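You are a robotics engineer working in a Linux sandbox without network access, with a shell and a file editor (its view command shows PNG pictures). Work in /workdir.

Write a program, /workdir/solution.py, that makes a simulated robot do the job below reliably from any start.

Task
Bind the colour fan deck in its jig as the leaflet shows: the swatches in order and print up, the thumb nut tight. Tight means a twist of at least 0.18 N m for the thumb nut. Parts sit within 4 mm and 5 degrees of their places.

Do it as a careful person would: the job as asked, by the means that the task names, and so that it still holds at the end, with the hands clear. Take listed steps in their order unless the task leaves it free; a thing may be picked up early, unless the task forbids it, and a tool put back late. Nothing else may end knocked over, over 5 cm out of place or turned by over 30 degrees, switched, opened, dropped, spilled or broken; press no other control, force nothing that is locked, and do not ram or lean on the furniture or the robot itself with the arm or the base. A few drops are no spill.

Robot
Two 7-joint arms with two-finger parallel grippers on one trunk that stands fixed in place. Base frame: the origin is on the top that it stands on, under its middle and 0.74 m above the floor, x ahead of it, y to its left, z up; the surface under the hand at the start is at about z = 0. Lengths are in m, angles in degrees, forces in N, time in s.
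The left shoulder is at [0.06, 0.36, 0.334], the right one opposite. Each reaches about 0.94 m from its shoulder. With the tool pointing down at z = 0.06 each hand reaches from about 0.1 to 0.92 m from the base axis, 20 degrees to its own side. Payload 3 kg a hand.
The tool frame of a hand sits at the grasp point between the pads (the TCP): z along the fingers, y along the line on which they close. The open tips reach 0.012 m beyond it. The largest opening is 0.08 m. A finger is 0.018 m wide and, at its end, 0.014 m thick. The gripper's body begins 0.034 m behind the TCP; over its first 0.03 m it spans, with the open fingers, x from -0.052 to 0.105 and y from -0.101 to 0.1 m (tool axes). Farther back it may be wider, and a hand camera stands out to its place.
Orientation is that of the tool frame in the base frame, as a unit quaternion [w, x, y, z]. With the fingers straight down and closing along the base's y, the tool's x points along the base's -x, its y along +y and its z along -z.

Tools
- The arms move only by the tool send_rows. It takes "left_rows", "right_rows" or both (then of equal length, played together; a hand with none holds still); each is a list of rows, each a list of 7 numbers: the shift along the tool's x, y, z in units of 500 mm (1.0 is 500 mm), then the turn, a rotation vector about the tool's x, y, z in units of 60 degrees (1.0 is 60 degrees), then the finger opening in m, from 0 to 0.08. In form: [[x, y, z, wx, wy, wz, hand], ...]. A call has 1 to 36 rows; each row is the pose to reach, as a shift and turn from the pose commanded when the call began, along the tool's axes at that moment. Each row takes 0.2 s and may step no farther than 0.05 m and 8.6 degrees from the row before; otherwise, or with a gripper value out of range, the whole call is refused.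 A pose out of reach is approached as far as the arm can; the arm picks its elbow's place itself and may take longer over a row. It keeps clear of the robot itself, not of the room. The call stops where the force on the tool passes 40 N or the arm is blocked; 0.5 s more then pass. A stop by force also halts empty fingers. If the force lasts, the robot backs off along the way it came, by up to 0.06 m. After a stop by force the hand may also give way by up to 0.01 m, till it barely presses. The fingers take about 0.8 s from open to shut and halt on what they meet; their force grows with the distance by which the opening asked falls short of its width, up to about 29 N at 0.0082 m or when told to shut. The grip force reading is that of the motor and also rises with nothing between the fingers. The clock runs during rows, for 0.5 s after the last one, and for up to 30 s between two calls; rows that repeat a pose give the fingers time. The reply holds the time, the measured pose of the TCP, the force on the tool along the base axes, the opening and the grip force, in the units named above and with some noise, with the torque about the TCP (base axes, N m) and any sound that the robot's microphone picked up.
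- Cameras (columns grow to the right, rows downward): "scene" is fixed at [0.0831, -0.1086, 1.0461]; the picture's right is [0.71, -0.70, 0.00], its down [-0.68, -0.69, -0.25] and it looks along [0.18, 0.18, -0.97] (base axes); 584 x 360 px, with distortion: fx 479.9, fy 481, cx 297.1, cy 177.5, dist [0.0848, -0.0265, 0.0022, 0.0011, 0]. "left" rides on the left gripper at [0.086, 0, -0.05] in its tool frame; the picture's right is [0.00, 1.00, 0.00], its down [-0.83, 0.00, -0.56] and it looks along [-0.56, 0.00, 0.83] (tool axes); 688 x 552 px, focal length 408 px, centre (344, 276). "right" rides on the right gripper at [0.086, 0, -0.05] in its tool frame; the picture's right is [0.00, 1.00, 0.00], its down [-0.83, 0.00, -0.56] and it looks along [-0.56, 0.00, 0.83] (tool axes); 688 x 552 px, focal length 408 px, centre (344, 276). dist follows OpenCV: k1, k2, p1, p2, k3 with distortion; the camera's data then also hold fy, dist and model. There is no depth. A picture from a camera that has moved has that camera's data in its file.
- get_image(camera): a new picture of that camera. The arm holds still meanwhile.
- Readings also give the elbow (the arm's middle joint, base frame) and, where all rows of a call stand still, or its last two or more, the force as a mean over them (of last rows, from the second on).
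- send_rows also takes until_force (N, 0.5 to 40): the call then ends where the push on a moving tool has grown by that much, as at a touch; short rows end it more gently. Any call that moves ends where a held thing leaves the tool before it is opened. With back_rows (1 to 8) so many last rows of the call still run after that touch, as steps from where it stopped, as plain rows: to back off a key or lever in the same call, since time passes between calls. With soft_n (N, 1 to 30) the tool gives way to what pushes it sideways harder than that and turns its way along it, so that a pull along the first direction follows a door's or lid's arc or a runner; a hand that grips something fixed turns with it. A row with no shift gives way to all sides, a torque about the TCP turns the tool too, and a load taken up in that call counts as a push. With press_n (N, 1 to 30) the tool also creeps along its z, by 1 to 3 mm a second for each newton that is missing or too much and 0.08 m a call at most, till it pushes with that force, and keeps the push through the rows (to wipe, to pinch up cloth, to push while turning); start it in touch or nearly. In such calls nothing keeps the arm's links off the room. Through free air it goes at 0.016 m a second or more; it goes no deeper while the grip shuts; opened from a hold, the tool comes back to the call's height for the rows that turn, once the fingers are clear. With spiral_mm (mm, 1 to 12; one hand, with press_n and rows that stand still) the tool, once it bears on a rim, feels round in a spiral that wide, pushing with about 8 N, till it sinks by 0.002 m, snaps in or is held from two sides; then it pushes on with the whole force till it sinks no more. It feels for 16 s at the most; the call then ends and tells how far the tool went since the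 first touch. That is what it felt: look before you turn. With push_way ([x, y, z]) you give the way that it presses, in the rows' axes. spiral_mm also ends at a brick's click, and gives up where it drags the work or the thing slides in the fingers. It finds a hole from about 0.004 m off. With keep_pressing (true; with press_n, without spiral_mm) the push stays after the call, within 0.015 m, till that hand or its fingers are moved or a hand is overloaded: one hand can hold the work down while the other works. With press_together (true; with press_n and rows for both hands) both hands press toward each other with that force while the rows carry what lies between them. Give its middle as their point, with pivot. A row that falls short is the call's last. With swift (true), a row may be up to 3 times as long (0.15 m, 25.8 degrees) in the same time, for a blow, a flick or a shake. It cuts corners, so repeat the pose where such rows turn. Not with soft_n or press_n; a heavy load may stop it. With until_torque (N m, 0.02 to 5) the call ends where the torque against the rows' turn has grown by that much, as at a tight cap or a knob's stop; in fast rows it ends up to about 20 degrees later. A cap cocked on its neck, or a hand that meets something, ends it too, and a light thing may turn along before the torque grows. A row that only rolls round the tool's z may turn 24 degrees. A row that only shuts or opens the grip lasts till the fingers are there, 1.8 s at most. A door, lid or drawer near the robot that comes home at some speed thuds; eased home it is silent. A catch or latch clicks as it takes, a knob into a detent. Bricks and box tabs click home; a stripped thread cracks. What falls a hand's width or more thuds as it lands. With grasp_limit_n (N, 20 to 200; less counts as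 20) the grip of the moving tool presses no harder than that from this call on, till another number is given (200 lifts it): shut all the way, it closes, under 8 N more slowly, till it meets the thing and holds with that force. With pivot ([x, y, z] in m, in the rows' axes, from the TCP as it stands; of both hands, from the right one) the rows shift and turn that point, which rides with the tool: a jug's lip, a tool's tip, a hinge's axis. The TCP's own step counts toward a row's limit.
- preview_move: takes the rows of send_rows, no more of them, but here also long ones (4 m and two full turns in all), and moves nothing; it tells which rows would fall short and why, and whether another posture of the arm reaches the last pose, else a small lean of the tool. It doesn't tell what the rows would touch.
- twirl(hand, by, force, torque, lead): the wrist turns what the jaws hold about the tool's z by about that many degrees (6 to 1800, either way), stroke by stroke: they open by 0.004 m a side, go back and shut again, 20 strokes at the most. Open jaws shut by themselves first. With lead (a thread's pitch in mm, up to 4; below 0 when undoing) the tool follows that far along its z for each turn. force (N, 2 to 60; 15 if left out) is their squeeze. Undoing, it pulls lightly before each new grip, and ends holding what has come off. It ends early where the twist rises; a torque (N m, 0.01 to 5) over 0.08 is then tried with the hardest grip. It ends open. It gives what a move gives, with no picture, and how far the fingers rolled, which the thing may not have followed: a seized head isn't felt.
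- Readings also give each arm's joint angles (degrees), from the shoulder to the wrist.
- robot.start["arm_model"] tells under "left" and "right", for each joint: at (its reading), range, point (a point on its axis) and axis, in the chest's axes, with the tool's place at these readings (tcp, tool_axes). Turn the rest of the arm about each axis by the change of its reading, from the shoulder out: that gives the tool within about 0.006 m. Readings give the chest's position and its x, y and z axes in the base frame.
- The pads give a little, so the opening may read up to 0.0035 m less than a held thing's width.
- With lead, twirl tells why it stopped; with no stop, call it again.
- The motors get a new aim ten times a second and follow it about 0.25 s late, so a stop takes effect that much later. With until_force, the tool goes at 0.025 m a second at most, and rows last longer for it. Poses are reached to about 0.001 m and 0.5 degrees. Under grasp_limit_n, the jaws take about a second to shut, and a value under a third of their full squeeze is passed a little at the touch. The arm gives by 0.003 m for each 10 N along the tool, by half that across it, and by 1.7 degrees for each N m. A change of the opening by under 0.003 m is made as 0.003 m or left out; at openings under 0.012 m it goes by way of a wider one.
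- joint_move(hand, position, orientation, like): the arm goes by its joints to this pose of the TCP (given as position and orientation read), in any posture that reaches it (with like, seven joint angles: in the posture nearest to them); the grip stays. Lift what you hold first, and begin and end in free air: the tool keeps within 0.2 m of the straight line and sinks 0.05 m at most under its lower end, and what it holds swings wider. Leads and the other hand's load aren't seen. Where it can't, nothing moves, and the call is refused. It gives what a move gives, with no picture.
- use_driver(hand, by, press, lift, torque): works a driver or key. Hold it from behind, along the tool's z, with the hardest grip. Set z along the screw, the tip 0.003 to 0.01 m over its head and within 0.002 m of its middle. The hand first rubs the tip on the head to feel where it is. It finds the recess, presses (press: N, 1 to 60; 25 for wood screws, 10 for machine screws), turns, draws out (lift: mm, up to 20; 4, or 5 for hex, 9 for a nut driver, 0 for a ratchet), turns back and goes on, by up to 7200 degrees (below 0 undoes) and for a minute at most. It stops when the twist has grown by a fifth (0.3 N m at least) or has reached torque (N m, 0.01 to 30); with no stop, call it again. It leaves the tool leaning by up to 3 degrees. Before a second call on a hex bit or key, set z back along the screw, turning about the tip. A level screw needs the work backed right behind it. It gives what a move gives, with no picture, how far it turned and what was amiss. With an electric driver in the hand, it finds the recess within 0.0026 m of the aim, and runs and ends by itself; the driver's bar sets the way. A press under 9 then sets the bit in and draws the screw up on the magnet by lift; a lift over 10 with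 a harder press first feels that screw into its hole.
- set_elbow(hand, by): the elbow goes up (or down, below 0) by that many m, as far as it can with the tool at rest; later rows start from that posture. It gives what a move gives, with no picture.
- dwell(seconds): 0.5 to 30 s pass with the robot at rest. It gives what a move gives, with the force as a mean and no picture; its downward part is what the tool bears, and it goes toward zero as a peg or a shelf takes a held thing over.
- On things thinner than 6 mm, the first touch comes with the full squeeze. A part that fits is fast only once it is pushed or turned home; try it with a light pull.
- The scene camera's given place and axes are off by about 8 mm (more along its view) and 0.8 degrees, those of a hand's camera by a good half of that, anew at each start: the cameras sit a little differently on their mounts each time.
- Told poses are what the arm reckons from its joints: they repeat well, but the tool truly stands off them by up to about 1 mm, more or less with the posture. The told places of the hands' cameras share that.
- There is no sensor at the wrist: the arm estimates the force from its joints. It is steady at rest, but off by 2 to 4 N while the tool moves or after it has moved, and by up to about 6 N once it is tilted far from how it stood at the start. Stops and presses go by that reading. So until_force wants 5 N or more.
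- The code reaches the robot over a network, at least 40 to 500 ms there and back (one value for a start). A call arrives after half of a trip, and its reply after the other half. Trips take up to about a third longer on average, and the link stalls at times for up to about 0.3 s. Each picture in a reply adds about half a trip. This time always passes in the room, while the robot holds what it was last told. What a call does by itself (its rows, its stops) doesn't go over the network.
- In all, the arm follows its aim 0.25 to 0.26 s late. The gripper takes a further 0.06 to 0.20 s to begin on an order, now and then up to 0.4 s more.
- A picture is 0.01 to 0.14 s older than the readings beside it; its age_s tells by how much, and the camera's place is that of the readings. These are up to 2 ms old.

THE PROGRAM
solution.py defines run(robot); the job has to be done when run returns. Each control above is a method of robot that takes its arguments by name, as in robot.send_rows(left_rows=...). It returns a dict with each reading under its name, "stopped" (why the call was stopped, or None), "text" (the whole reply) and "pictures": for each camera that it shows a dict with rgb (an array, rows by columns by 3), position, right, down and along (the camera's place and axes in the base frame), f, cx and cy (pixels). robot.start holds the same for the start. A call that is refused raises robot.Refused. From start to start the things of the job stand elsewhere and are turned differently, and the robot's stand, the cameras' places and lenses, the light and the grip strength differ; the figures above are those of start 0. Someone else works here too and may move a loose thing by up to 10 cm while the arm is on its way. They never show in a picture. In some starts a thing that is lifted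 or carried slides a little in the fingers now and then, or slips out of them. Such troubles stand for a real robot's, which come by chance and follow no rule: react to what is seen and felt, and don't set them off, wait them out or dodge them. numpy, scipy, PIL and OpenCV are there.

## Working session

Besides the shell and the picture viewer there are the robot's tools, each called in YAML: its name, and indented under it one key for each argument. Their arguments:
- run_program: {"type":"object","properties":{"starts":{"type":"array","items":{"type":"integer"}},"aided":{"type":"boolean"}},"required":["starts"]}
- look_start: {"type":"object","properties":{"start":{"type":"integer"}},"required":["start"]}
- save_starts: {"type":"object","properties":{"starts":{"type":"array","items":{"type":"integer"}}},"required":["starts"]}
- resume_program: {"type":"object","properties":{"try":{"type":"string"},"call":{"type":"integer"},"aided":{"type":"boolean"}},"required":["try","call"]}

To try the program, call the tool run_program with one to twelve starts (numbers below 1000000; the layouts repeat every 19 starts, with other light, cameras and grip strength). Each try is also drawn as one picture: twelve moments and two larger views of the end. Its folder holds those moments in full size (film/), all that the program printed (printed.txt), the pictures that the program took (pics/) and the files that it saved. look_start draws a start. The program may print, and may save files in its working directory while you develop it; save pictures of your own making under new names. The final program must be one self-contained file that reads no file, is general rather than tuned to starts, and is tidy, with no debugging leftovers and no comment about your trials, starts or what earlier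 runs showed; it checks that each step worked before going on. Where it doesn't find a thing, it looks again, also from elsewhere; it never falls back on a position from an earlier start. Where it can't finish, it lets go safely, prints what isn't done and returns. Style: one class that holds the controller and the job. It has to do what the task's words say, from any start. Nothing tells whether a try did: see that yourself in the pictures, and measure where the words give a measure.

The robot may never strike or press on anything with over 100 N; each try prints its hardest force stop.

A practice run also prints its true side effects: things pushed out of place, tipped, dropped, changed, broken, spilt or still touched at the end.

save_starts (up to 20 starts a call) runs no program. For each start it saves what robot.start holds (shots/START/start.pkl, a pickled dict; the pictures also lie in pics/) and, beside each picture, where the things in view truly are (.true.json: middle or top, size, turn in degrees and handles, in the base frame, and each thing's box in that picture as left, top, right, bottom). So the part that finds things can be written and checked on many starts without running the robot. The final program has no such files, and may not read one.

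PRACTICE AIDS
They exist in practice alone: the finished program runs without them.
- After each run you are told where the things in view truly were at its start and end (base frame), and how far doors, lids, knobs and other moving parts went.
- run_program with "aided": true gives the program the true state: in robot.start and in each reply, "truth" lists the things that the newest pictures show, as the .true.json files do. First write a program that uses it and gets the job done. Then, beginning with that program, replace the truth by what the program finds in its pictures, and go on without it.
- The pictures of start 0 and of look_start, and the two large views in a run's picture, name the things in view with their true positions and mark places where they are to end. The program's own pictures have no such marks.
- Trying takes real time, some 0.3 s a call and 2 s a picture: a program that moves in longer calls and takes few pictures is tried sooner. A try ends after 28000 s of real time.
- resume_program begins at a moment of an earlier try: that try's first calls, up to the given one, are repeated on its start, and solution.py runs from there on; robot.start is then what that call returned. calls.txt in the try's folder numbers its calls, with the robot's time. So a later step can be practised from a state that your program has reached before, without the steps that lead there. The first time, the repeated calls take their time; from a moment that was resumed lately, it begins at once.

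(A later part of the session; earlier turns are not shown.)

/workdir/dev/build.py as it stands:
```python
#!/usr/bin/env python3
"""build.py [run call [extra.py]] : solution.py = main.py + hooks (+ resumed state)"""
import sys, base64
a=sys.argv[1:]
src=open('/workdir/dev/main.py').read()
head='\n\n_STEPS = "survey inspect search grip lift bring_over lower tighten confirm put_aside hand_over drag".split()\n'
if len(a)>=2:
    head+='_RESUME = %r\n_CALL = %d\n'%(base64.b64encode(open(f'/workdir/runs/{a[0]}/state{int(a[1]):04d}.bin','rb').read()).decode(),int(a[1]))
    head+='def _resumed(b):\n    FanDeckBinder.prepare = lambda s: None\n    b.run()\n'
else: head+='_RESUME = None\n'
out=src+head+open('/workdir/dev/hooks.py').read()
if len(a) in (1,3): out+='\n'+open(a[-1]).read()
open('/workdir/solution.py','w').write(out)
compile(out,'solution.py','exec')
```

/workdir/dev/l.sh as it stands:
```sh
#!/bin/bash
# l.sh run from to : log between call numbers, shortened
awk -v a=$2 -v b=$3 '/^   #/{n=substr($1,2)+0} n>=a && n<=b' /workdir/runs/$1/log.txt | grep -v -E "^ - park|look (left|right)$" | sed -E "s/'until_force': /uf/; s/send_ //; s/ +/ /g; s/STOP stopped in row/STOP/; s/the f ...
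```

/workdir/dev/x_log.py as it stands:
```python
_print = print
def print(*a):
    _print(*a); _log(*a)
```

run_program:
  starts: [1007,1008,1009,1010,1014,1015,1017,1018,1019,1020,1024,1025]

```text
start 1007: the program ran to its end; ended at 876 s after 428 calls; force stops 0; side effects: none; picture: runs/042_start1007/film.png
truly, at the start (base frame, m): back cover middle [0.391, 0.036, 0.044], turned -124.0 degrees; purple swatch middle [0.363, 0.155, 0.016], turned -89.0 degrees; blue swatch middle [0.297, -0.227, 0.016], turned -84.0 degrees; teal swatch middle [0.202, 0.227, 0.016], turned 91.0 degrees; green swatch middle [0.456, -0.209, 0.016], turned -84.0 degrees; yellow swatch middle [0.205, 0.077, 0.016], turned -89.0 degrees; orange swatch middle [0.362, 0.23, 0.016], turned -89.0 degrees; red swatch middle [0.305, -0.301, 0.016], turned 96.0 degrees; pink swatch middle [0.203, 0.152, 0.016], turned -89.0 degrees; front cover middle [0.448, -0.135, 0.016], turned -84.0 degrees; spacer collar middle [0.332, 0.31, 0.005], turned -29.0 degrees; thumb nut middle [0.464, -0.284, 0.012], turned 96.0 degrees; leaflet middle [0.638, -0.011, 0.133], turned -91.0 degrees; ribbed drying board middle [0.376, -0.218, 0.007], turned -84.0 degrees; ribbed drying board middle [0.283, 0.153, 0.007], turned -89.0 degrees; orange tester pot middle [0.404, -0.391, 0.026], turned -120.0 degrees
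truly, at the end (base frame, m): back cover middle [0.335, -0.03, 0.048], turned -91.0 degrees; purple swatch middle [0.335, -0.03, 0.024], turned -91.0 degrees; blue swatch middle [0.335, -0.03, 0.028], turned -91.0 degrees; teal swatch middle [0.335, -0.029, 0.032], turned -90.0 degrees; green swatch middle [0.335, -0.03, 0.036], turned -90.0 degrees; yellow swatch middle [0.335, -0.03, 0.04], turned -90.0 degrees; orange swatch middle [0.335, -0.029, 0.044], turned -90.0 degrees; red swatch middle [0.335, -0.029, 0.048], turned -91.0 degrees; pink swatch middle [0.335, -0.03, 0.052], turned -90.0 degrees; front cover middle [0.335, -0.03, 0.056], turned -90.0 degrees; spacer collar middle [0.287, -0.029, 0.062], turned -22.0 degrees; thumb nut middle [0.287, -0.029, 0.073], turned 141.0 degrees
The fan deck is bound.

start 1008: the program ran to its end; ended at 1103 s after 578 calls; force stops 0; side effects: none; picture: runs/042_start1008/film.png
truly, at the start (base frame, m): back cover middle [0.132, -0.098, 0.031], turned -120.0 degrees; purple swatch middle [0.373, 0.059, 0.016], turned -90.0 degrees; blue swatch middle [0.214, -0.32, 0.016], turned -91.0 degrees; green swatch middle [0.374, -0.323, 0.016], turned -91.0 degrees; yellow swatch middle [0.214, -0.017, 0.016], turned -90.0 degrees; orange swatch middle [0.372, 0.134, 0.016], turned -90.0 degrees; red swatch middle [0.213, -0.395, 0.016], turned 89.0 degrees; pink swatch middle [0.213, 0.058, 0.016], turned -90.0 degrees; front cover middle [0.376, -0.248, 0.016], turned -91.0 degrees; spacer collar middle [0.113, -0.024, 0.005], turned -31.0 degrees; thumb nut middle [0.483, -0.401, 0.007], turned 16.0 degrees; leaflet middle [0.566, -0.118, 0.133], turned -91.0 degrees; ribbed drying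 board middle [0.294, -0.321, 0.007], turned -91.0 degrees; orange tester pot middle [0.354, -0.491, 0.026], turned -120.0 degrees; sign arch middle [0.429, -0.57, 0.048], turned -90.0 degrees; green tester pot middle [0.272, -0.491, 0.026], turned -105.0 degrees
truly, at the end (base frame, m): back cover middle [0.286, -0.13, 0.048], turned -90.0 degrees; purple swatch middle [0.286, -0.13, 0.024], turned -90.0 degrees; blue swatch middle [0.286, -0.13, 0.028], turned -90.0 degrees; teal swatch middle [0.286, -0.13, 0.032], turned -90.0 degrees; green swatch middle [0.285, -0.13, 0.036], turned -90.0 degrees; yellow swatch middle [0.285, -0.13, 0.04], turned -90.0 degrees; orange swatch middle [0.285, -0.13, 0.044], turned -90.0 degrees; red swatch middle [0.286, -0.13, 0.048], turned -90.0 degrees; pink swatch middle [0.285, -0.13, 0.052], turned -89.0 degrees; front cover middle [0.286, -0.13, 0.056], turned -90.0 degrees; spacer collar middle [0.238, -0.13, 0.062], turned -166.0 degrees; thumb nut middle [0.238, -0.13, 0.073], turned -49.0 degrees
Trying again: the back cover is no longer where it was.
Trying again: the red swatch sits askew in the fingers.
Trying again: the right arm has no room to turn the thumb nut.
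The fan deck is bound.

start 1009: the program ran to its end; ended at 6096 s after 3744 calls; force stops 2, the hardest at 40 N; side effects: none; picture: runs/042_start1009/film.png
truly, at the start (base frame, m): back cover middle [0.226, 0.343, 0.042], turned 24.0 degrees; purple swatch middle [0.385, 0.619, 0.016], turned -74.0 degrees; blue swatch middle [0.273, 0.18, 0.016], turned -90.0 degrees; teal swatch middle [0.21, 0.646, 0.016], turned 106.0 degrees; green swatch middle [0.433, 0.18, 0.016], turned -90.0 degrees; yellow swatch middle [0.252, 0.502, 0.016], turned -74.0 degrees; orange swatch middle [0.364, 0.691, 0.016], turned -74.0 degrees; red swatch middle [0.273, 0.105, 0.016], turned 90.0 degrees; pink swatch middle [0.231, 0.574, 0.016], turned -74.0 degrees; front cover middle [0.433, 0.255, 0.016], turned -90.0 degrees; spacer collar middle [0.216, 0.395, 0.005], turned -92.0 degrees; sign arch middle [0.479, -0.07, 0.048], turned -90.0 degrees; orange tester pot middle [0.404, 0.009, 0.026], turned -120.0 degrees; arch holder middle [0.495, -0.07, 0.011], turned -90.0 degrees; pink tester pot middle [0.404, -0.073, 0.026], turned -60.0 degrees; green tester pot middle [0.322, 0.009, 0.026], turned -105.0 degrees
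truly, at the end (base frame, m): back cover middle [0.334, 0.37, 0.049], turned -90.0 degrees; purple swatch middle [0.334, 0.37, 0.024], turned -90.0 degrees; blue swatch middle [0.334, 0.37, 0.028], turned -90.0 degrees; teal swatch middle [0.334, 0.37, 0.032], turned -90.0 degrees; green swatch middle [0.334, 0.37, 0.036], turned -90.0 degrees; yellow swatch middle [0.334, 0.37, 0.04], turned -90.0 degrees; orange swatch middle [0.334, 0.37, 0.044], turned -90.0 degrees; red swatch middle [0.334, 0.37, 0.048], turned -90.0 degrees; pink swatch middle [0.426, 0.08, 0.02], turned 87.0 degrees; front cover middle [0.428, 0.083, 0.016], turned 87.0 degrees; spacer collar middle [0.216, 0.395, 0.005], turned -92.0 degrees
Trying again: the purple swatch sits askew in the fingers.
Trying again: the blue swatch is not between the fingers.
Trying again: the left arm does not reach.
Trying again: the pink swatch is not between the fingers.
Trying again: the pink swatch is nowhere to be seen.
Trying again: the front cover lies the other way up.
Trying again: the front cover could not be fitted.
Trying again: the front cover lies the other way up.
Trying again: the front cover could not be fitted.
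Trying again: the fingers have missed the front cover.
Trying again: the front cover is no longer where it was.
Trying again: the front cover could not be fitted.
Trying again: the fingers have missed the front cover.
Trying again: the front cover could not be fitted.
Stopped: the spacer collar could not be fitted. Not done: pink swatch, front cover, spacer collar, thumb nut

start 1010: the program ran to its end; ended at 970 s after 448 calls; force stops 0; side effects: none; picture: runs/042_start1010/film.png
truly, at the start (base frame, m): back cover middle [0.414, -0.187, 0.035], turned 92.0 degrees; purple swatch middle [0.336, 0.077, 0.016], turned -99.0 degrees; blue swatch middle [0.287, -0.316, 0.016], turned -90.0 degrees; teal swatch middle [0.189, 0.175, 0.016], turned 81.0 degrees; green swatch middle [0.447, -0.315, 0.016], turned -90.0 degrees; yellow swatch middle [0.167, 0.027, 0.016], turned -99.0 degrees; orange swatch middle [0.347, 0.151, 0.016], turned -99.0 degrees; red swatch middle [0.287, -0.391, 0.016], turned 90.0 degrees; pink swatch middle [0.178, 0.101, 0.016], turned -99.0 degrees; front cover middle [0.447, -0.24, 0.016], turned -90.0 degrees; spacer collar middle [0.466, -0.045, 0.005], turned -99.0 degrees; thumb nut middle [0.447, -0.39, 0.012], turned 90.0 degrees; leaflet middle [0.623, -0.095, 0.133], turned -90.0 degrees; ribbed drying board middle [0.367, -0.316, 0.007], turned -90.0 degrees; orange tester pot middle [0.404, -0.491, 0.026], turned -120.0 degrees; sign arch middle [0.479, -0.57, 0.048], turned -90.0 degrees
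truly, at the end (base frame, m): back cover middle [0.335, -0.13, 0.048], turned -90.0 degrees; purple swatch middle [0.335, -0.13, 0.024], turned -90.0 degrees; blue swatch middle [0.334, -0.13, 0.028], turned -90.0 degrees; teal swatch middle [0.334, -0.13, 0.032], turned -90.0 degrees; green swatch middle [0.335, -0.13, 0.036], turned -89.0 degrees; yellow swatch middle [0.335, -0.13, 0.04], turned -89.0 degrees; orange swatch middle [0.335, -0.13, 0.044], turned -89.0 degrees; red swatch middle [0.335, -0.13, 0.048], turned -89.0 degrees; pink swatch middle [0.334, -0.13, 0.052], turned -89.0 degrees; front cover middle [0.334, -0.13, 0.056], turned -90.0 degrees; spacer collar middle [0.287, -0.13, 0.062], turned -121.0 degrees; thumb nut middle [0.287, -0.13, 0.073], turned 144.0 degrees
The fan deck is bound.

start 1014: the program ran to its end; ended at 995 s after 492 calls; force stops 0; side effects: none; picture: runs/042_start1014/film.png
truly, at the start (base frame, m): back cover middle [0.464, -0.115, 0.038], turned 125.0 degrees; purple swatch middle [0.404, 0.157, 0.016], turned -82.0 degrees; blue swatch middle [0.296, -0.261, 0.016], turned -93.0 degrees; teal swatch middle [0.235, 0.209, 0.016], turned 98.0 degrees; green swatch middle [0.456, -0.268, 0.016], turned -93.0 degrees; yellow swatch middle [0.256, 0.06, 0.016], turned -82.0 degrees; orange swatch middle [0.394, 0.231, 0.016], turned -82.0 degrees; red swatch middle [0.293, -0.336, 0.016], turned 87.0 degrees; pink swatch middle [0.246, 0.135, 0.016], turned -82.0 degrees; front cover middle [0.46, -0.193, 0.016], turned -93.0 degrees; spacer collar middle [0.437, 0.05, 0.01], turned 142.0 degrees; thumb nut middle [0.157, -0.261, 0.007], turned 46.0 degrees; leaflet middle [0.644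, -0.051, 0.133], turned -90.0 degrees; ribbed drying board middle [0.325, 0.146, 0.007], turned -82.0 degrees; ribbed drying board middle [0.376, -0.265, 0.007], turned -93.0 degrees; sign arch middle [0.479, -0.52, 0.048], turned -90.0 degrees
truly, at the end (base frame, m): back cover middle [0.334, -0.08, 0.048], turned -90.0 degrees; purple swatch middle [0.335, -0.08, 0.024], turned -90.0 degrees; blue swatch middle [0.334, -0.08, 0.028], turned -90.0 degrees; teal swatch middle [0.335, -0.08, 0.032], turned -90.0 degrees; green swatch middle [0.335, -0.08, 0.036], turned -89.0 degrees; yellow swatch middle [0.335, -0.08, 0.04], turned -89.0 degrees; orange swatch middle [0.335, -0.08, 0.044], turned -89.0 degrees; red swatch middle [0.335, -0.08, 0.048], turned -89.0 degrees; pink swatch middle [0.334, -0.08, 0.052], turned -89.0 degrees; front cover middle [0.335, -0.08, 0.056], turned -89.0 degrees; spacer collar middle [0.287, -0.081, 0.062], turned 123.0 degrees; thumb nut middle [0.287, -0.081, 0.073], turned -37.0 degrees
The fan deck is bound.

start 1015: the program ran to its end; ended at 1031 s after 546 calls; force stops 0; side effects: none; picture: runs/042_start1015/film.png
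truly, at the start (base frame, m): back cover middle [0.368, 0.019, 0.042], turned -91.0 degrees; purple swatch middle [0.41, 0.29, 0.016], turned -94.0 degrees; blue swatch middle [0.248, -0.12, 0.016], turned -85.0 degrees; teal swatch middle [0.256, 0.376, 0.016], turned 86.0 degrees; green swatch middle [0.407, -0.105, 0.016], turned -85.0 degrees; yellow swatch middle [0.245, 0.227, 0.016], turned -94.0 degrees; orange swatch middle [0.416, 0.365, 0.016], turned -94.0 degrees; pink swatch middle [0.251, 0.302, 0.016], turned -94.0 degrees; front cover middle [0.401, -0.031, 0.016], turned -85.0 degrees; spacer collar middle [0.049, 0.21, 0.005], turned 70.0 degrees; thumb nut middle [0.142, 0.155, 0.007], turned 49.0 degrees; leaflet middle [0.589, 0.07, 0.133], turned -90.0 degrees; ribbed drying board middle [0.328, -0.113, 0.007], turned -85.0 degrees; ribbed drying board middle [0.33, 0.296, 0.007], turned -94.0 degrees
truly, at the end (base frame, m): back cover middle [0.285, 0.07, 0.048], turned -90.0 degrees; purple swatch middle [0.285, 0.07, 0.024], turned -90.0 degrees; blue swatch middle [0.286, 0.07, 0.028], turned -90.0 degrees; teal swatch middle [0.286, 0.07, 0.032], turned -89.0 degrees; green swatch middle [0.286, 0.07, 0.036], turned -89.0 degrees; yellow swatch middle [0.286, 0.07, 0.04], turned -89.0 degrees; orange swatch middle [0.286, 0.07, 0.044], turned -89.0 degrees; red swatch middle [0.286, 0.07, 0.048], turned -90.0 degrees; pink swatch middle [0.286, 0.07, 0.052], turned -89.0 degrees; front cover middle [0.286, 0.07, 0.056], turned -89.0 degrees; spacer collar middle [0.239, 0.069, 0.062], turned -11.0 degrees; thumb nut middle [0.238, 0.069, 0.073], turned -81.0 degrees
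Trying again: the back cover is not between the fingers.
Trying again: the back cover is not between the fingers.
Trying again: the back cover is not between the fingers.
The fan deck is bound.

start 1017: the program ran to its end; ended at 1779 s after 1083 calls; force stops 5, the hardest at 40 N; side effects: none; picture: runs/042_start1017/film.png
truly, at the start (base frame, m): back cover middle [0.194, -0.242, 0.045], turned -58.0 degrees; purple swatch middle [0.362, 0.138, 0.016], turned -65.0 degrees; blue swatch middle [0.237, -0.319, 0.016], turned -92.0 degrees; teal swatch middle [0.185, 0.139, 0.016], turned 115.0 degrees; green swatch middle [0.397, -0.326, 0.016], turned -92.0 degrees; yellow swatch middle [0.248, 0.003, 0.016], turned -65.0 degrees; orange swatch middle [0.33, 0.206, 0.016], turned -65.0 degrees; red swatch middle [0.234, -0.394, 0.016], turned 88.0 degrees; pink swatch middle [0.216, 0.071, 0.016], turned -65.0 degrees; front cover middle [0.401, -0.251, 0.016], turned -92.0 degrees; spacer collar middle [0.453, -0.15, 0.005], turned -150.0 degrees; thumb nut middle [0.557, -0.407, 0.007], turned 77.0 degrees; sign arch middle [0.479, -0.57, 0.048], turned -90.0 degrees; orange tester pot middle [0.404, -0.491, 0.026], turned -120.0 degrees; arch holder middle [0.495, -0.57, 0.011], turned -90.0 degrees; pink tester pot middle [0.404, -0.573, 0.026], turned -60.0 degrees
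truly, at the end (base frame, m): back cover middle [0.335, -0.13, 0.049], turned -90.0 degrees; purple swatch middle [0.335, -0.13, 0.024], turned -90.0 degrees; blue swatch middle [0.336, -0.129, 0.028], turned -90.0 degrees; teal swatch middle [0.335, -0.131, 0.032], turned -90.0 degrees; green swatch middle [0.335, -0.13, 0.036], turned -90.0 degrees; yellow swatch middle [0.335, -0.13, 0.04], turned -90.0 degrees; orange swatch middle [0.335, -0.13, 0.043], turned -90.0 degrees; red swatch middle [0.335, -0.131, 0.047], turned -90.0 degrees; pink swatch middle [0.335, -0.13, 0.051], turned -90.0 degrees; front cover middle [0.335, -0.13, 0.055], turned -90.0 degrees; spacer collar middle [0.288, -0.13, 0.062], turned -164.0 degrees; thumb nut middle [0.569, -0.406, 0.007], turned 71.0 degrees
Trying again: something is in the way beside the thumb nut.
Trying again: something is in the way beside the thumb nut.
Trying again: something is in the way beside the thumb nut.
Trying again: something is in the way beside the thumb nut.
Trying again: something is in the way beside the thumb nut.
Trying again: something is in the way beside the thumb nut.
Trying again: something is in the way beside the thumb nut.
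Trying again: something is in the way beside the thumb nut.
Trying again: something is in the way beside the thumb nut.
Trying again: something is in the way beside the thumb nut.
Trying again: something is in the way beside the thumb nut.
Trying again: something is in the way beside the thumb nut.
Trying again: something is in the way beside the thumb nut.
Trying again: something is in the way beside the thumb nut.
Stopped: the thumb nut could not be fitted. Not done: thumb nut

start 1018: the program ran to its end; ended at 824 s after 447 calls; force stops 0; side effects: none; picture: runs/042_start1018/film.png
truly, at the start (base frame, m): back cover middle [0.135, -0.051, 0.031], turned -177.0 degrees; purple swatch middle [0.379, 0.108, 0.016], turned -91.0 degrees; blue swatch middle [0.257, -0.277, 0.016], turned -89.0 degrees; teal swatch middle [0.22, 0.185, 0.016], turned 89.0 degrees; green swatch middle [0.417, -0.274, 0.016], turned -89.0 degrees; yellow swatch middle [0.218, 0.035, 0.016], turned -91.0 degrees; orange swatch middle [0.38, 0.183, 0.016], turned -91.0 degrees; red swatch middle [0.258, -0.352, 0.016], turned 91.0 degrees; pink swatch middle [0.219, 0.11, 0.016], turned -91.0 degrees; front cover middle [0.415, -0.199, 0.016], turned -89.0 degrees; spacer collar middle [0.545, 0.229, 0.005], turned -103.0 degrees; thumb nut middle [0.451, -0.096, 0.007], turned -20.0 degrees; leaflet middle [0.622, -0.079, 0.133], turned -89.0 degrees; ribbed drying board middle [0.299, 0.109, 0.007], turned -91.0 degrees; ribbed drying board middle [0.337, -0.275, 0.007], turned -89.0 degrees
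truly, at the end (base frame, m): back cover middle [0.334, -0.081, 0.048], turned -90.0 degrees; purple swatch middle [0.334, -0.081, 0.024], turned -90.0 degrees; blue swatch middle [0.334, -0.08, 0.028], turned -90.0 degrees; teal swatch middle [0.334, -0.08, 0.032], turned -90.0 degrees; green swatch middle [0.333, -0.081, 0.036], turned -90.0 degrees; yellow swatch middle [0.334, -0.08, 0.04], turned -90.0 degrees; orange swatch middle [0.334, -0.08, 0.044], turned -89.0 degrees; red swatch middle [0.333, -0.081, 0.048], turned -89.0 degrees; pink swatch middle [0.334, -0.08, 0.052], turned -90.0 degrees; front cover middle [0.334, -0.081, 0.056], turned -89.0 degrees; spacer collar middle [0.287, -0.081, 0.062], turned -37.0 degrees; thumb nut middle [0.287, -0.081, 0.073], turned -72.0 degrees
The fan deck is bound.

start 1019: the program ran to its end; ended at 845 s after 456 calls; force stops 0; side effects: none; picture: runs/042_start1019/film.png
truly, at the start (base frame, m): back cover middle [0.21, -0.117, 0.039], turned -11.0 degrees; purple swatch middle [0.357, 0.138, 0.016], turned -91.0 degrees; blue swatch middle [0.245, -0.277, 0.016], turned -92.0 degrees; teal swatch middle [0.199, 0.217, 0.016], turned 89.0 degrees; green swatch middle [0.405, -0.281, 0.016], turned -92.0 degrees; yellow swatch middle [0.195, 0.067, 0.016], turned -91.0 degrees; orange swatch middle [0.358, 0.213, 0.016], turned -91.0 degrees; red swatch middle [0.243, -0.352, 0.016], turned 88.0 degrees; pink swatch middle [0.197, 0.142, 0.016], turned -91.0 degrees; front cover middle [0.407, -0.206, 0.016], turned -92.0 degrees; thumb nut middle [0.404, -0.336, 0.012], turned -112.0 degrees; leaflet middle [0.598, -0.067, 0.133], turned -88.0 degrees; ribbed drying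 board middle [0.325, -0.279, 0.007], turned -92.0 degrees; orange tester pot middle [0.404, -0.441, 0.026], turned -120.0 degrees; sign arch middle [0.479, -0.52, 0.048], turned -90.0 degrees; green tester pot middle [0.322, -0.441, 0.026], turned -105.0 degrees
truly, at the end (base frame, m): back cover middle [0.334, -0.08, 0.048], turned -90.0 degrees; purple swatch middle [0.334, -0.08, 0.024], turned -90.0 degrees; blue swatch middle [0.334, -0.08, 0.028], turned -90.0 degrees; teal swatch middle [0.334, -0.08, 0.032], turned -90.0 degrees; green swatch middle [0.334, -0.08, 0.036], turned -90.0 degrees; yellow swatch middle [0.334, -0.08, 0.04], turned -90.0 degrees; orange swatch middle [0.334, -0.08, 0.044], turned -90.0 degrees; red swatch middle [0.334, -0.08, 0.048], turned -90.0 degrees; pink swatch middle [0.334, -0.08, 0.052], turned -89.0 degrees; front cover middle [0.334, -0.08, 0.056], turned -90.0 degrees; spacer collar middle [0.287, -0.08, 0.062], turned 163.0 degrees; thumb nut middle [0.287, -0.081, 0.073], turned 57.0 degrees
The fan deck is bound.

start 1020: the program ran to its end; ended at 880 s after 441 calls; force stops 0; side effects: none; picture: runs/042_start1020/film.png
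truly, at the start (base frame, m): back cover middle [0.168, 0.02, 0.031], turned 2.0 degrees; purple swatch middle [0.438, 0.162, 0.016], turned -91.0 degrees; blue swatch middle [0.233, -0.216, 0.016], turned -94.0 degrees; teal swatch middle [0.279, 0.239, 0.016], turned 89.0 degrees; green swatch middle [0.392, -0.228, 0.016], turned -94.0 degrees; yellow swatch middle [0.277, 0.089, 0.016], turned -91.0 degrees; orange swatch middle [0.439, 0.237, 0.016], turned -91.0 degrees; red swatch middle [0.227, -0.291, 0.016], turned 86.0 degrees; pink swatch middle [0.278, 0.164, 0.016], turned -91.0 degrees; front cover middle [0.398, -0.153, 0.016], turned -94.0 degrees; spacer collar middle [0.283, 0.037, 0.005], turned 106.0 degrees; thumb nut middle [0.501, 0.002, 0.007], turned -101.0 degrees; leaflet middle [0.636, -0.092, 0.133], turned -91.0 degrees; ribbed drying board middle [0.358, 0.163, 0.007], turned -91.0 degrees; sign arch middle [0.479, -0.47, 0.048], turned -90.0 degrees
truly, at the end (base frame, m): back cover middle [0.334, -0.03, 0.048], turned -91.0 degrees; purple swatch middle [0.334, -0.03, 0.024], turned -90.0 degrees; blue swatch middle [0.334, -0.03, 0.028], turned -91.0 degrees; teal swatch middle [0.334, -0.029, 0.032], turned -91.0 degrees; green swatch middle [0.334, -0.03, 0.036], turned -91.0 degrees; yellow swatch middle [0.334, -0.03, 0.04], turned -91.0 degrees; orange swatch middle [0.333, -0.03, 0.044], turned -90.0 degrees; red swatch middle [0.334, -0.029, 0.048], turned -91.0 degrees; pink swatch middle [0.334, -0.03, 0.052], turned -90.0 degrees; front cover middle [0.334, -0.03, 0.056], turned -91.0 degrees; spacer collar middle [0.287, -0.029, 0.062], turned -131.0 degrees; thumb nut middle [0.287, -0.029, 0.073], turned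 -127.0 degrees
The fan deck is bound.

start 1024: the program ran to its end; ended at 887 s after 433 calls; force stops 0; side effects: none; picture: runs/042_start1024/film.png
truly, at the start (base frame, m): back cover middle [0.368, -0.058, 0.031], turned -83.0 degrees; purple swatch middle [0.41, 0.119, 0.016], turned -74.0 degrees; blue swatch middle [0.253, -0.315, 0.016], turned -90.0 degrees; teal swatch middle [0.236, 0.147, 0.016], turned 106.0 degrees; green swatch middle [0.413, -0.315, 0.016], turned -90.0 degrees; yellow swatch middle [0.278, 0.003, 0.016], turned -74.0 degrees; orange swatch middle [0.389, 0.191, 0.016], turned -74.0 degrees; red swatch middle [0.253, -0.39, 0.016], turned 90.0 degrees; pink swatch middle [0.257, 0.075, 0.016], turned -74.0 degrees; front cover middle [0.412, -0.24, 0.016], turned -90.0 degrees; thumb nut middle [0.579, -0.427, 0.007], turned -144.0 degrees; leaflet middle [0.62, -0.133, 0.133], turned -94.0 degrees; ribbed drying board middle [0.333, -0.315, 0.007], turned -90.0 degrees; orange tester pot middle [0.404, -0.491, 0.026], turned -120.0 degrees; sign arch middle [0.479, -0.57, 0.048], turned -90.0 degrees; green tester pot middle [0.322, -0.491, 0.026], turned -105.0 degrees
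truly, at the end (base frame, m): back cover middle [0.335, -0.13, 0.048], turned -89.0 degrees; purple swatch middle [0.335, -0.13, 0.024], turned -89.0 degrees; blue swatch middle [0.335, -0.13, 0.028], turned -89.0 degrees; teal swatch middle [0.335, -0.13, 0.032], turned -89.0 degrees; green swatch middle [0.336, -0.129, 0.036], turned -90.0 degrees; yellow swatch middle [0.335, -0.129, 0.04], turned -90.0 degrees; orange swatch middle [0.335, -0.129, 0.044], turned -89.0 degrees; red swatch middle [0.335, -0.129, 0.048], turned -90.0 degrees; pink swatch middle [0.336, -0.13, 0.052], turned -89.0 degrees; front cover middle [0.336, -0.13, 0.056], turned -89.0 degrees; spacer collar middle [0.288, -0.13, 0.062], turned -146.0 degrees; thumb nut middle [0.287, -0.13, 0.073], turned 147.0 degrees
The fan deck is bound.

start 1025: the program ran to its end; ended at 920 s after 502 calls; force stops 0; side effects: none; picture: runs/042_start1025/film.png
truly, at the start (base frame, m): back cover middle [0.159, -0.066, 0.035], turned -95.0 degrees; purple swatch middle [0.315, 0.154, 0.016], turned -97.0 degrees; blue swatch middle [0.249, -0.228, 0.016], turned -89.0 degrees; teal swatch middle [0.166, 0.249, 0.016], turned 83.0 degrees; green swatch middle [0.409, -0.226, 0.016], turned -89.0 degrees; yellow swatch middle [0.146, 0.101, 0.016], turned -97.0 degrees; orange swatch middle [0.324, 0.229, 0.016], turned -97.0 degrees; red swatch middle [0.25, -0.303, 0.016], turned 91.0 degrees; pink swatch middle [0.156, 0.175, 0.016], turned -97.0 degrees; front cover middle [0.408, -0.151, 0.016], turned -89.0 degrees; spacer collar middle [0.431, 0.112, 0.005], turned 42.0 degrees; thumb nut middle [0.434, -0.077, 0.007], turned -159.0 degrees; leaflet middle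 [0.593, 0.01, 0.133], turned -90.0 degrees; ribbed drying board middle [0.329, -0.227, 0.007], turned -89.0 degrees; sign arch middle [0.429, -0.47, 0.048], turned -90.0 degrees; ribbed drying board middle [0.235, 0.165, 0.007], turned -97.0 degrees
truly, at the end (base frame, m): back cover middle [0.284, -0.03, 0.048], turned -90.0 degrees; purple swatch middle [0.284, -0.03, 0.024], turned -90.0 degrees; blue swatch middle [0.283, -0.03, 0.028], turned -90.0 degrees; teal swatch middle [0.284, -0.03, 0.032], turned -90.0 degrees; green swatch middle [0.284, -0.03, 0.036], turned -90.0 degrees; yellow swatch middle [0.284, -0.03, 0.04], turned -89.0 degrees; orange swatch middle [0.284, -0.03, 0.044], turned -89.0 degrees; red swatch middle [0.284, -0.03, 0.048], turned -89.0 degrees; pink swatch middle [0.284, -0.03, 0.052], turned -90.0 degrees; front cover middle [0.284, -0.03, 0.056], turned -89.0 degrees; spacer collar middle [0.237, -0.03, 0.062], turned 4.0 degrees; thumb nut middle [0.237, -0.03, 0.073], turned 173.0 degrees
Trying again: the teal swatch sits askew in the fingers.
The fan deck is bound.
```

```bash
cd /workdir/dev; ./build.py x_log.py; ls ../runs/042_start1009/pics | wc -l
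```

```text
1416
```

View /workdir/runs/042_start1017/film.png

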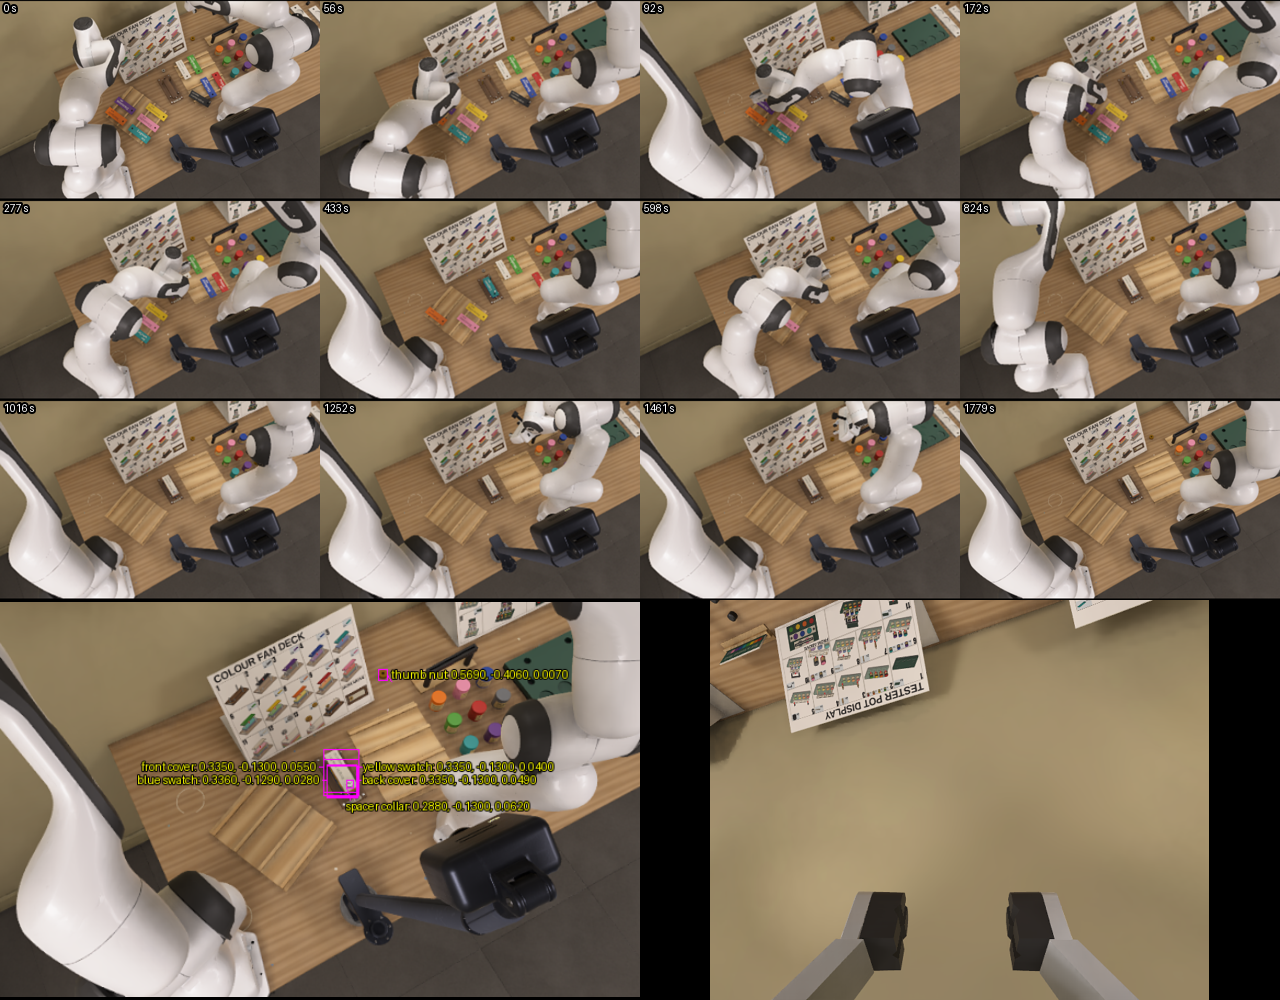

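run_program:
  starts: [1009,1017]
  aided: true

```text
start 1009: the program ran to its end; ended at 2416 s after 1533 calls; force stops 0; side effects: none; picture: runs/043_start1009/film.png
truly, at the start (base frame, m): back cover middle [0.226, 0.343, 0.042], turned 24.0 degrees; purple swatch middle [0.385, 0.619, 0.016], turned -74.0 degrees; blue swatch middle [0.273, 0.18, 0.016], turned -90.0 degrees; teal swatch middle [0.21, 0.646, 0.016], turned 106.0 degrees; green swatch middle [0.433, 0.18, 0.016], turned -90.0 degrees; yellow swatch middle [0.252, 0.502, 0.016], turned -74.0 degrees; orange swatch middle [0.364, 0.691, 0.016], turned -74.0 degrees; red swatch middle [0.273, 0.105, 0.016], turned 90.0 degrees; pink swatch middle [0.231, 0.574, 0.016], turned -74.0 degrees; front cover middle [0.433, 0.255, 0.016], turned -90.0 degrees; spacer collar middle [0.216, 0.395, 0.005], turned -92.0 degrees; sign arch middle [0.479, -0.07, 0.048], turned -90.0 degrees; orange tester pot middle [0.404, 0.009, 0.026], turned -120.0 degrees; arch holder middle [0.495, -0.07, 0.011], turned -90.0 degrees; pink tester pot middle [0.404, -0.073, 0.026], turned -60.0 degrees; green tester pot middle [0.322, 0.009, 0.026], turned -105.0 degrees
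truly, at the end (base frame, m): back cover middle [0.335, 0.37, 0.049], turned -90.0 degrees; purple swatch middle [0.335, 0.37, 0.024], turned -90.0 degrees; blue swatch middle [0.334, 0.369, 0.028], turned -90.0 degrees; teal swatch middle [0.334, 0.369, 0.032], turned -89.0 degrees; green swatch middle [0.334, 0.369, 0.036], turned -89.0 degrees; yellow swatch middle [0.335, 0.37, 0.04], turned -89.0 degrees; orange swatch middle [0.334, 0.37, 0.044], turned -89.0 degrees; red swatch middle [0.334, 0.369, 0.048], turned -90.0 degrees; pink swatch middle [0.437, 0.091, 0.02], turned 86.0 degrees; front cover middle [0.437, 0.091, 0.016], turned 86.0 degrees; spacer collar middle [0.216, 0.395, 0.005], turned -92.0 degrees
Trying again: the left arm does not reach.
Trying again: the teal swatch is not between the fingers.
Trying again: the front cover could not be fitted.
Stopped: the spacer collar could not be fitted. Not done: front cover, spacer collar, thumb nut

start 1017: the program ran to its end; ended at 1133 s after 619 calls; force stops 0; side effects: none; picture: runs/043_start1017/film.png
truly, at the start (base frame, m): back cover middle [0.194, -0.242, 0.045], turned -58.0 degrees; purple swatch middle [0.362, 0.138, 0.016], turned -65.0 degrees; blue swatch middle [0.237, -0.319, 0.016], turned -92.0 degrees; teal swatch middle [0.185, 0.139, 0.016], turned 115.0 degrees; green swatch middle [0.397, -0.326, 0.016], turned -92.0 degrees; yellow swatch middle [0.248, 0.003, 0.016], turned -65.0 degrees; orange swatch middle [0.33, 0.206, 0.016], turned -65.0 degrees; red swatch middle [0.234, -0.394, 0.016], turned 88.0 degrees; pink swatch middle [0.216, 0.071, 0.016], turned -65.0 degrees; front cover middle [0.401, -0.251, 0.016], turned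 -92.0 degrees; spacer collar middle [0.453, -0.15, 0.005], turned -150.0 degrees; thumb nut middle [0.557, -0.407, 0.007], turned 77.0 degrees; sign arch middle [0.479, -0.57, 0.048], turned -90.0 degrees; orange tester pot middle [0.404, -0.491, 0.026], turned -120.0 degrees; arch holder middle [0.495, -0.57, 0.011], turned -90.0 degrees; pink tester pot middle [0.404, -0.573, 0.026], turned -60.0 degrees
truly, at the end (base frame, m): back cover middle [0.336, -0.13, 0.048], turned -91.0 degrees; purple swatch middle [0.336, -0.13, 0.024], turned -91.0 degrees; blue swatch middle [0.337, -0.13, 0.028], turned -91.0 degrees; teal swatch middle [0.336, -0.13, 0.032], turned -91.0 degrees; green swatch middle [0.336, -0.13, 0.036], turned -90.0 degrees; yellow swatch middle [0.337, -0.13, 0.04], turned -91.0 degrees; orange swatch middle [0.336, -0.13, 0.044], turned -91.0 degrees; red swatch middle [0.337, -0.13, 0.048], turned -90.0 degrees; pink swatch middle [0.336, -0.13, 0.052], turned -90.0 degrees; front cover middle [0.336, -0.13, 0.056], turned -90.0 degrees; spacer collar middle [0.289, -0.129, 0.062], turned -69.0 degrees; thumb nut middle [0.288, -0.129, 0.073], turned -152.0 degrees
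Trying again: the spacer collar is not between the fingers.
The fan deck is bound.
```

```bash
cd /workdir/dev; R=../runs/043_start1009/log.txt; grep -n -E "fit (pink|front)" $R | head -24 | cut -c1-170; grep -n "== install" $R | cut -c1-80; cat s.sh
```

```text
62:  fit pink swatch v[29] [180.9 566.6 18.0 | 16.1 -0.0 -0.0] share 1.00 moved 0.8 mm 1.1 deg vs truth [-4.5  5.8 -0. ]
63:  fit front cover v[9] [392.0 255.3 18.0 | -0.5 -0.0 -0.0] share 0.70 moved 3.5 mm 0.5 deg vs truth [ 6.5 -0.2 -0. ]
64:  fit front cover v[12] [232.4 -649.2 18.0 | -0.5 0.0 -0.0] share 0.55 moved 5.1 mm 0.5 deg vs truth [-153.1 -904.6   -0. ]
65:  fit front cover v[16] [390.9 258.7 18.0 | -0.6 -0.0 -0.0] share 1.00 moved 6.7 mm 0.6 deg vs truth [5.4 3.2 0. ]
66:  fit front cover v[22] [383.9 259.7 18.0 | -0.2 -0.0 -0.0] share 1.00 moved 2.1 mm 0.2 deg vs truth [-1.6  4.5  0. ]
67:  fit front cover v[25] [382.1 260.6 18.0 | -0.2 -0.0 -0.0] share 1.00 moved 2.6 mm 0.2 deg vs truth [-3.4  5.4  0. ]
68:  fit front cover v[29] [381.3 257.2 18.0 | -0.3 -0.0 0.0] share 0.91 moved 2.0 mm 0.3 deg vs truth [-4.2  1.9  0. ]
159:  fit pink swatch v[29] [186.8 560.6 18.0 | 16.5 -0.0 -0.0] share 1.00 moved 0.7 mm 1.5 deg vs truth [ 1.4  0.  -0. ]
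160:  fit front cover v[9] [387.0 256.2 18.0 | 0.1 -0.0 -0.0] share 0.70 moved 2.3 mm 0.1 deg vs truth [ 1.5  1.3 -0. ]
161:  fit front cover v[12] [236.5 -646.6 18.0 | -0.0 0.0 -0.0] share 0.54 moved 4.7 mm 0.0 deg vs truth [-149.  -901.6   -0. ]
162:  fit front cover v[16] [386.3 257.7 18.0 | 0.0 -0.0 -0.0] share 1.00 moved 6.1 mm 0.0 deg vs truth [0.8 2.7 0. ]
163:  fit front cover v[22] [387.0 255.3 18.0 | 0.1 0.0 -0.0] share 1.00 moved 1.6 mm 0.1 deg vs truth [ 1.5  0.4 -0. ]
164:  fit front cover v[25] [386.6 255.1 18.0 | 0.1 0.0 -0.0] share 1.00 moved 1.1 mm 0.1 deg vs truth [ 1.1  0.2 -0. ]
165:  fit front cover v[29] [387.3 255.2 18.0 | -0.0 0.0 0.0] share 0.69 moved 1.9 mm 0.0 deg vs truth [ 1.8  0.2 -0. ]
471:  fit pink swatch v[207, 210] [186.9 561.2 20.4 | 16.3 0.6 6.5] share 0.86 moved 2.5 mm 6.6 deg vs truth [1.4 0.7 1.9]
519:  fit pink swatch v[236, 239] [186.6 561.4 21.2 | 16.2 1.0 7.2] share 0.82 moved 0.9 mm 0.7 deg vs truth [1.1 0.9 2.4]
793:  fit pink swatch v[389] [186.9 561.0 17.4 | 16.4 0.1 5.3] share 0.92 moved 3.8 mm 2.1 deg vs truth [ 1.4  0.6 -0.7]
796:  fit pink swatch v[391] [186.8 561.1 17.2 | 16.4 -0.3 0.3] share 0.99 moved 0.2 mm 5.0 deg vs truth [ 1.4  0.5 -0.6]
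797:  fit pink swatch v[389, 391] [186.8 561.1 17.2 | 16.4 -0.3 0.2] share 1.00 moved 0.2 mm 5.1 deg vs truth [ 1.4  0.5 -0.6]
801:  fit pink swatch v[394] [186.7 561.5 17.4 | 16.4 0.1 0.5] share 0.99 moved 0.4 mm 0.4 deg vs truth [ 1.2  0.9 -0.6]
802:  fit pink swatch v[389, 391, 394] [186.6 561.2 16.9 | 16.4 -0.5 0.3] share 0.85 moved 0.3 mm 0.2 deg vs truth [ 1.2  0.6 -0.6]
812:  fit pink swatch v[401] [288.1 369.5 112.0 | -0.0 0.5 -0.3] share 0.98 moved 0.5 mm 0.5 deg vs truth [ 0.6  0.4 -0.4]
818:  fit pink swatch v[403] [288.1 369.7 89.2 | -0.0 0.1 -0.2] share 0.98 moved 0.0 mm 0.1 deg vs truth [ 0.6  0.6 -0.9]
826:  fit pink swatch v[407] [289.2 369.8 58.4 | 0.0 0.1 -0.3] share 0.94 moved 0.1 mm 0.1 deg vs truth [ 1.7 -0.3 -0.7]
221:== install back cover call 72 clock 112.2 real 80 cpu 27
301:== install purple swatch call 118 clock 177.1 real 117 cpu 29
352:== install blue swatch call 146 clock 216.2 real 148 cpu 32
403:== install teal swatch call 174 clock 257.6 real 181 cpu 34
577:== install green swatch call 270 clock 393.6 real 285 cpu 45
629:== install yellow swatch call 298 clock 432.6 real 316 cpu 47
682:== install orange swatch call 327 clock 472.8 real 347 cpu 50
730:== install red swatch call 352 clock 505.7 real 374 cpu 53
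782:== install pink swatch call 381 clock 548.0 real 407 cpu 55
835:== install front cover call 410 clock 585.9 real 435 cpu 57
891:== install spacer collar call 438 clock 622.6 real 462 cpu 59
995:== install front cover call 498 clock 716.5 real 509 cpu 64
#!/bin/bash
# s.sh run [from to width] : the events of a run
/workdir/dev/l.sh $1 ${2:-0} ${3:-99999} ${4:-170} | grep -E "STOP|REFUSED|SETBACK|== |preview|grasp|shift|INSPECTED|INJECT|hand_over|put_aside|Error|line [0-9]+|END|SKIP" | sed -E 's/ clock.*//; s/\(left hand\)|\(right hand\)//; s/; the commanded.*//; s/ op 0.* STOP/ STOP/'
```

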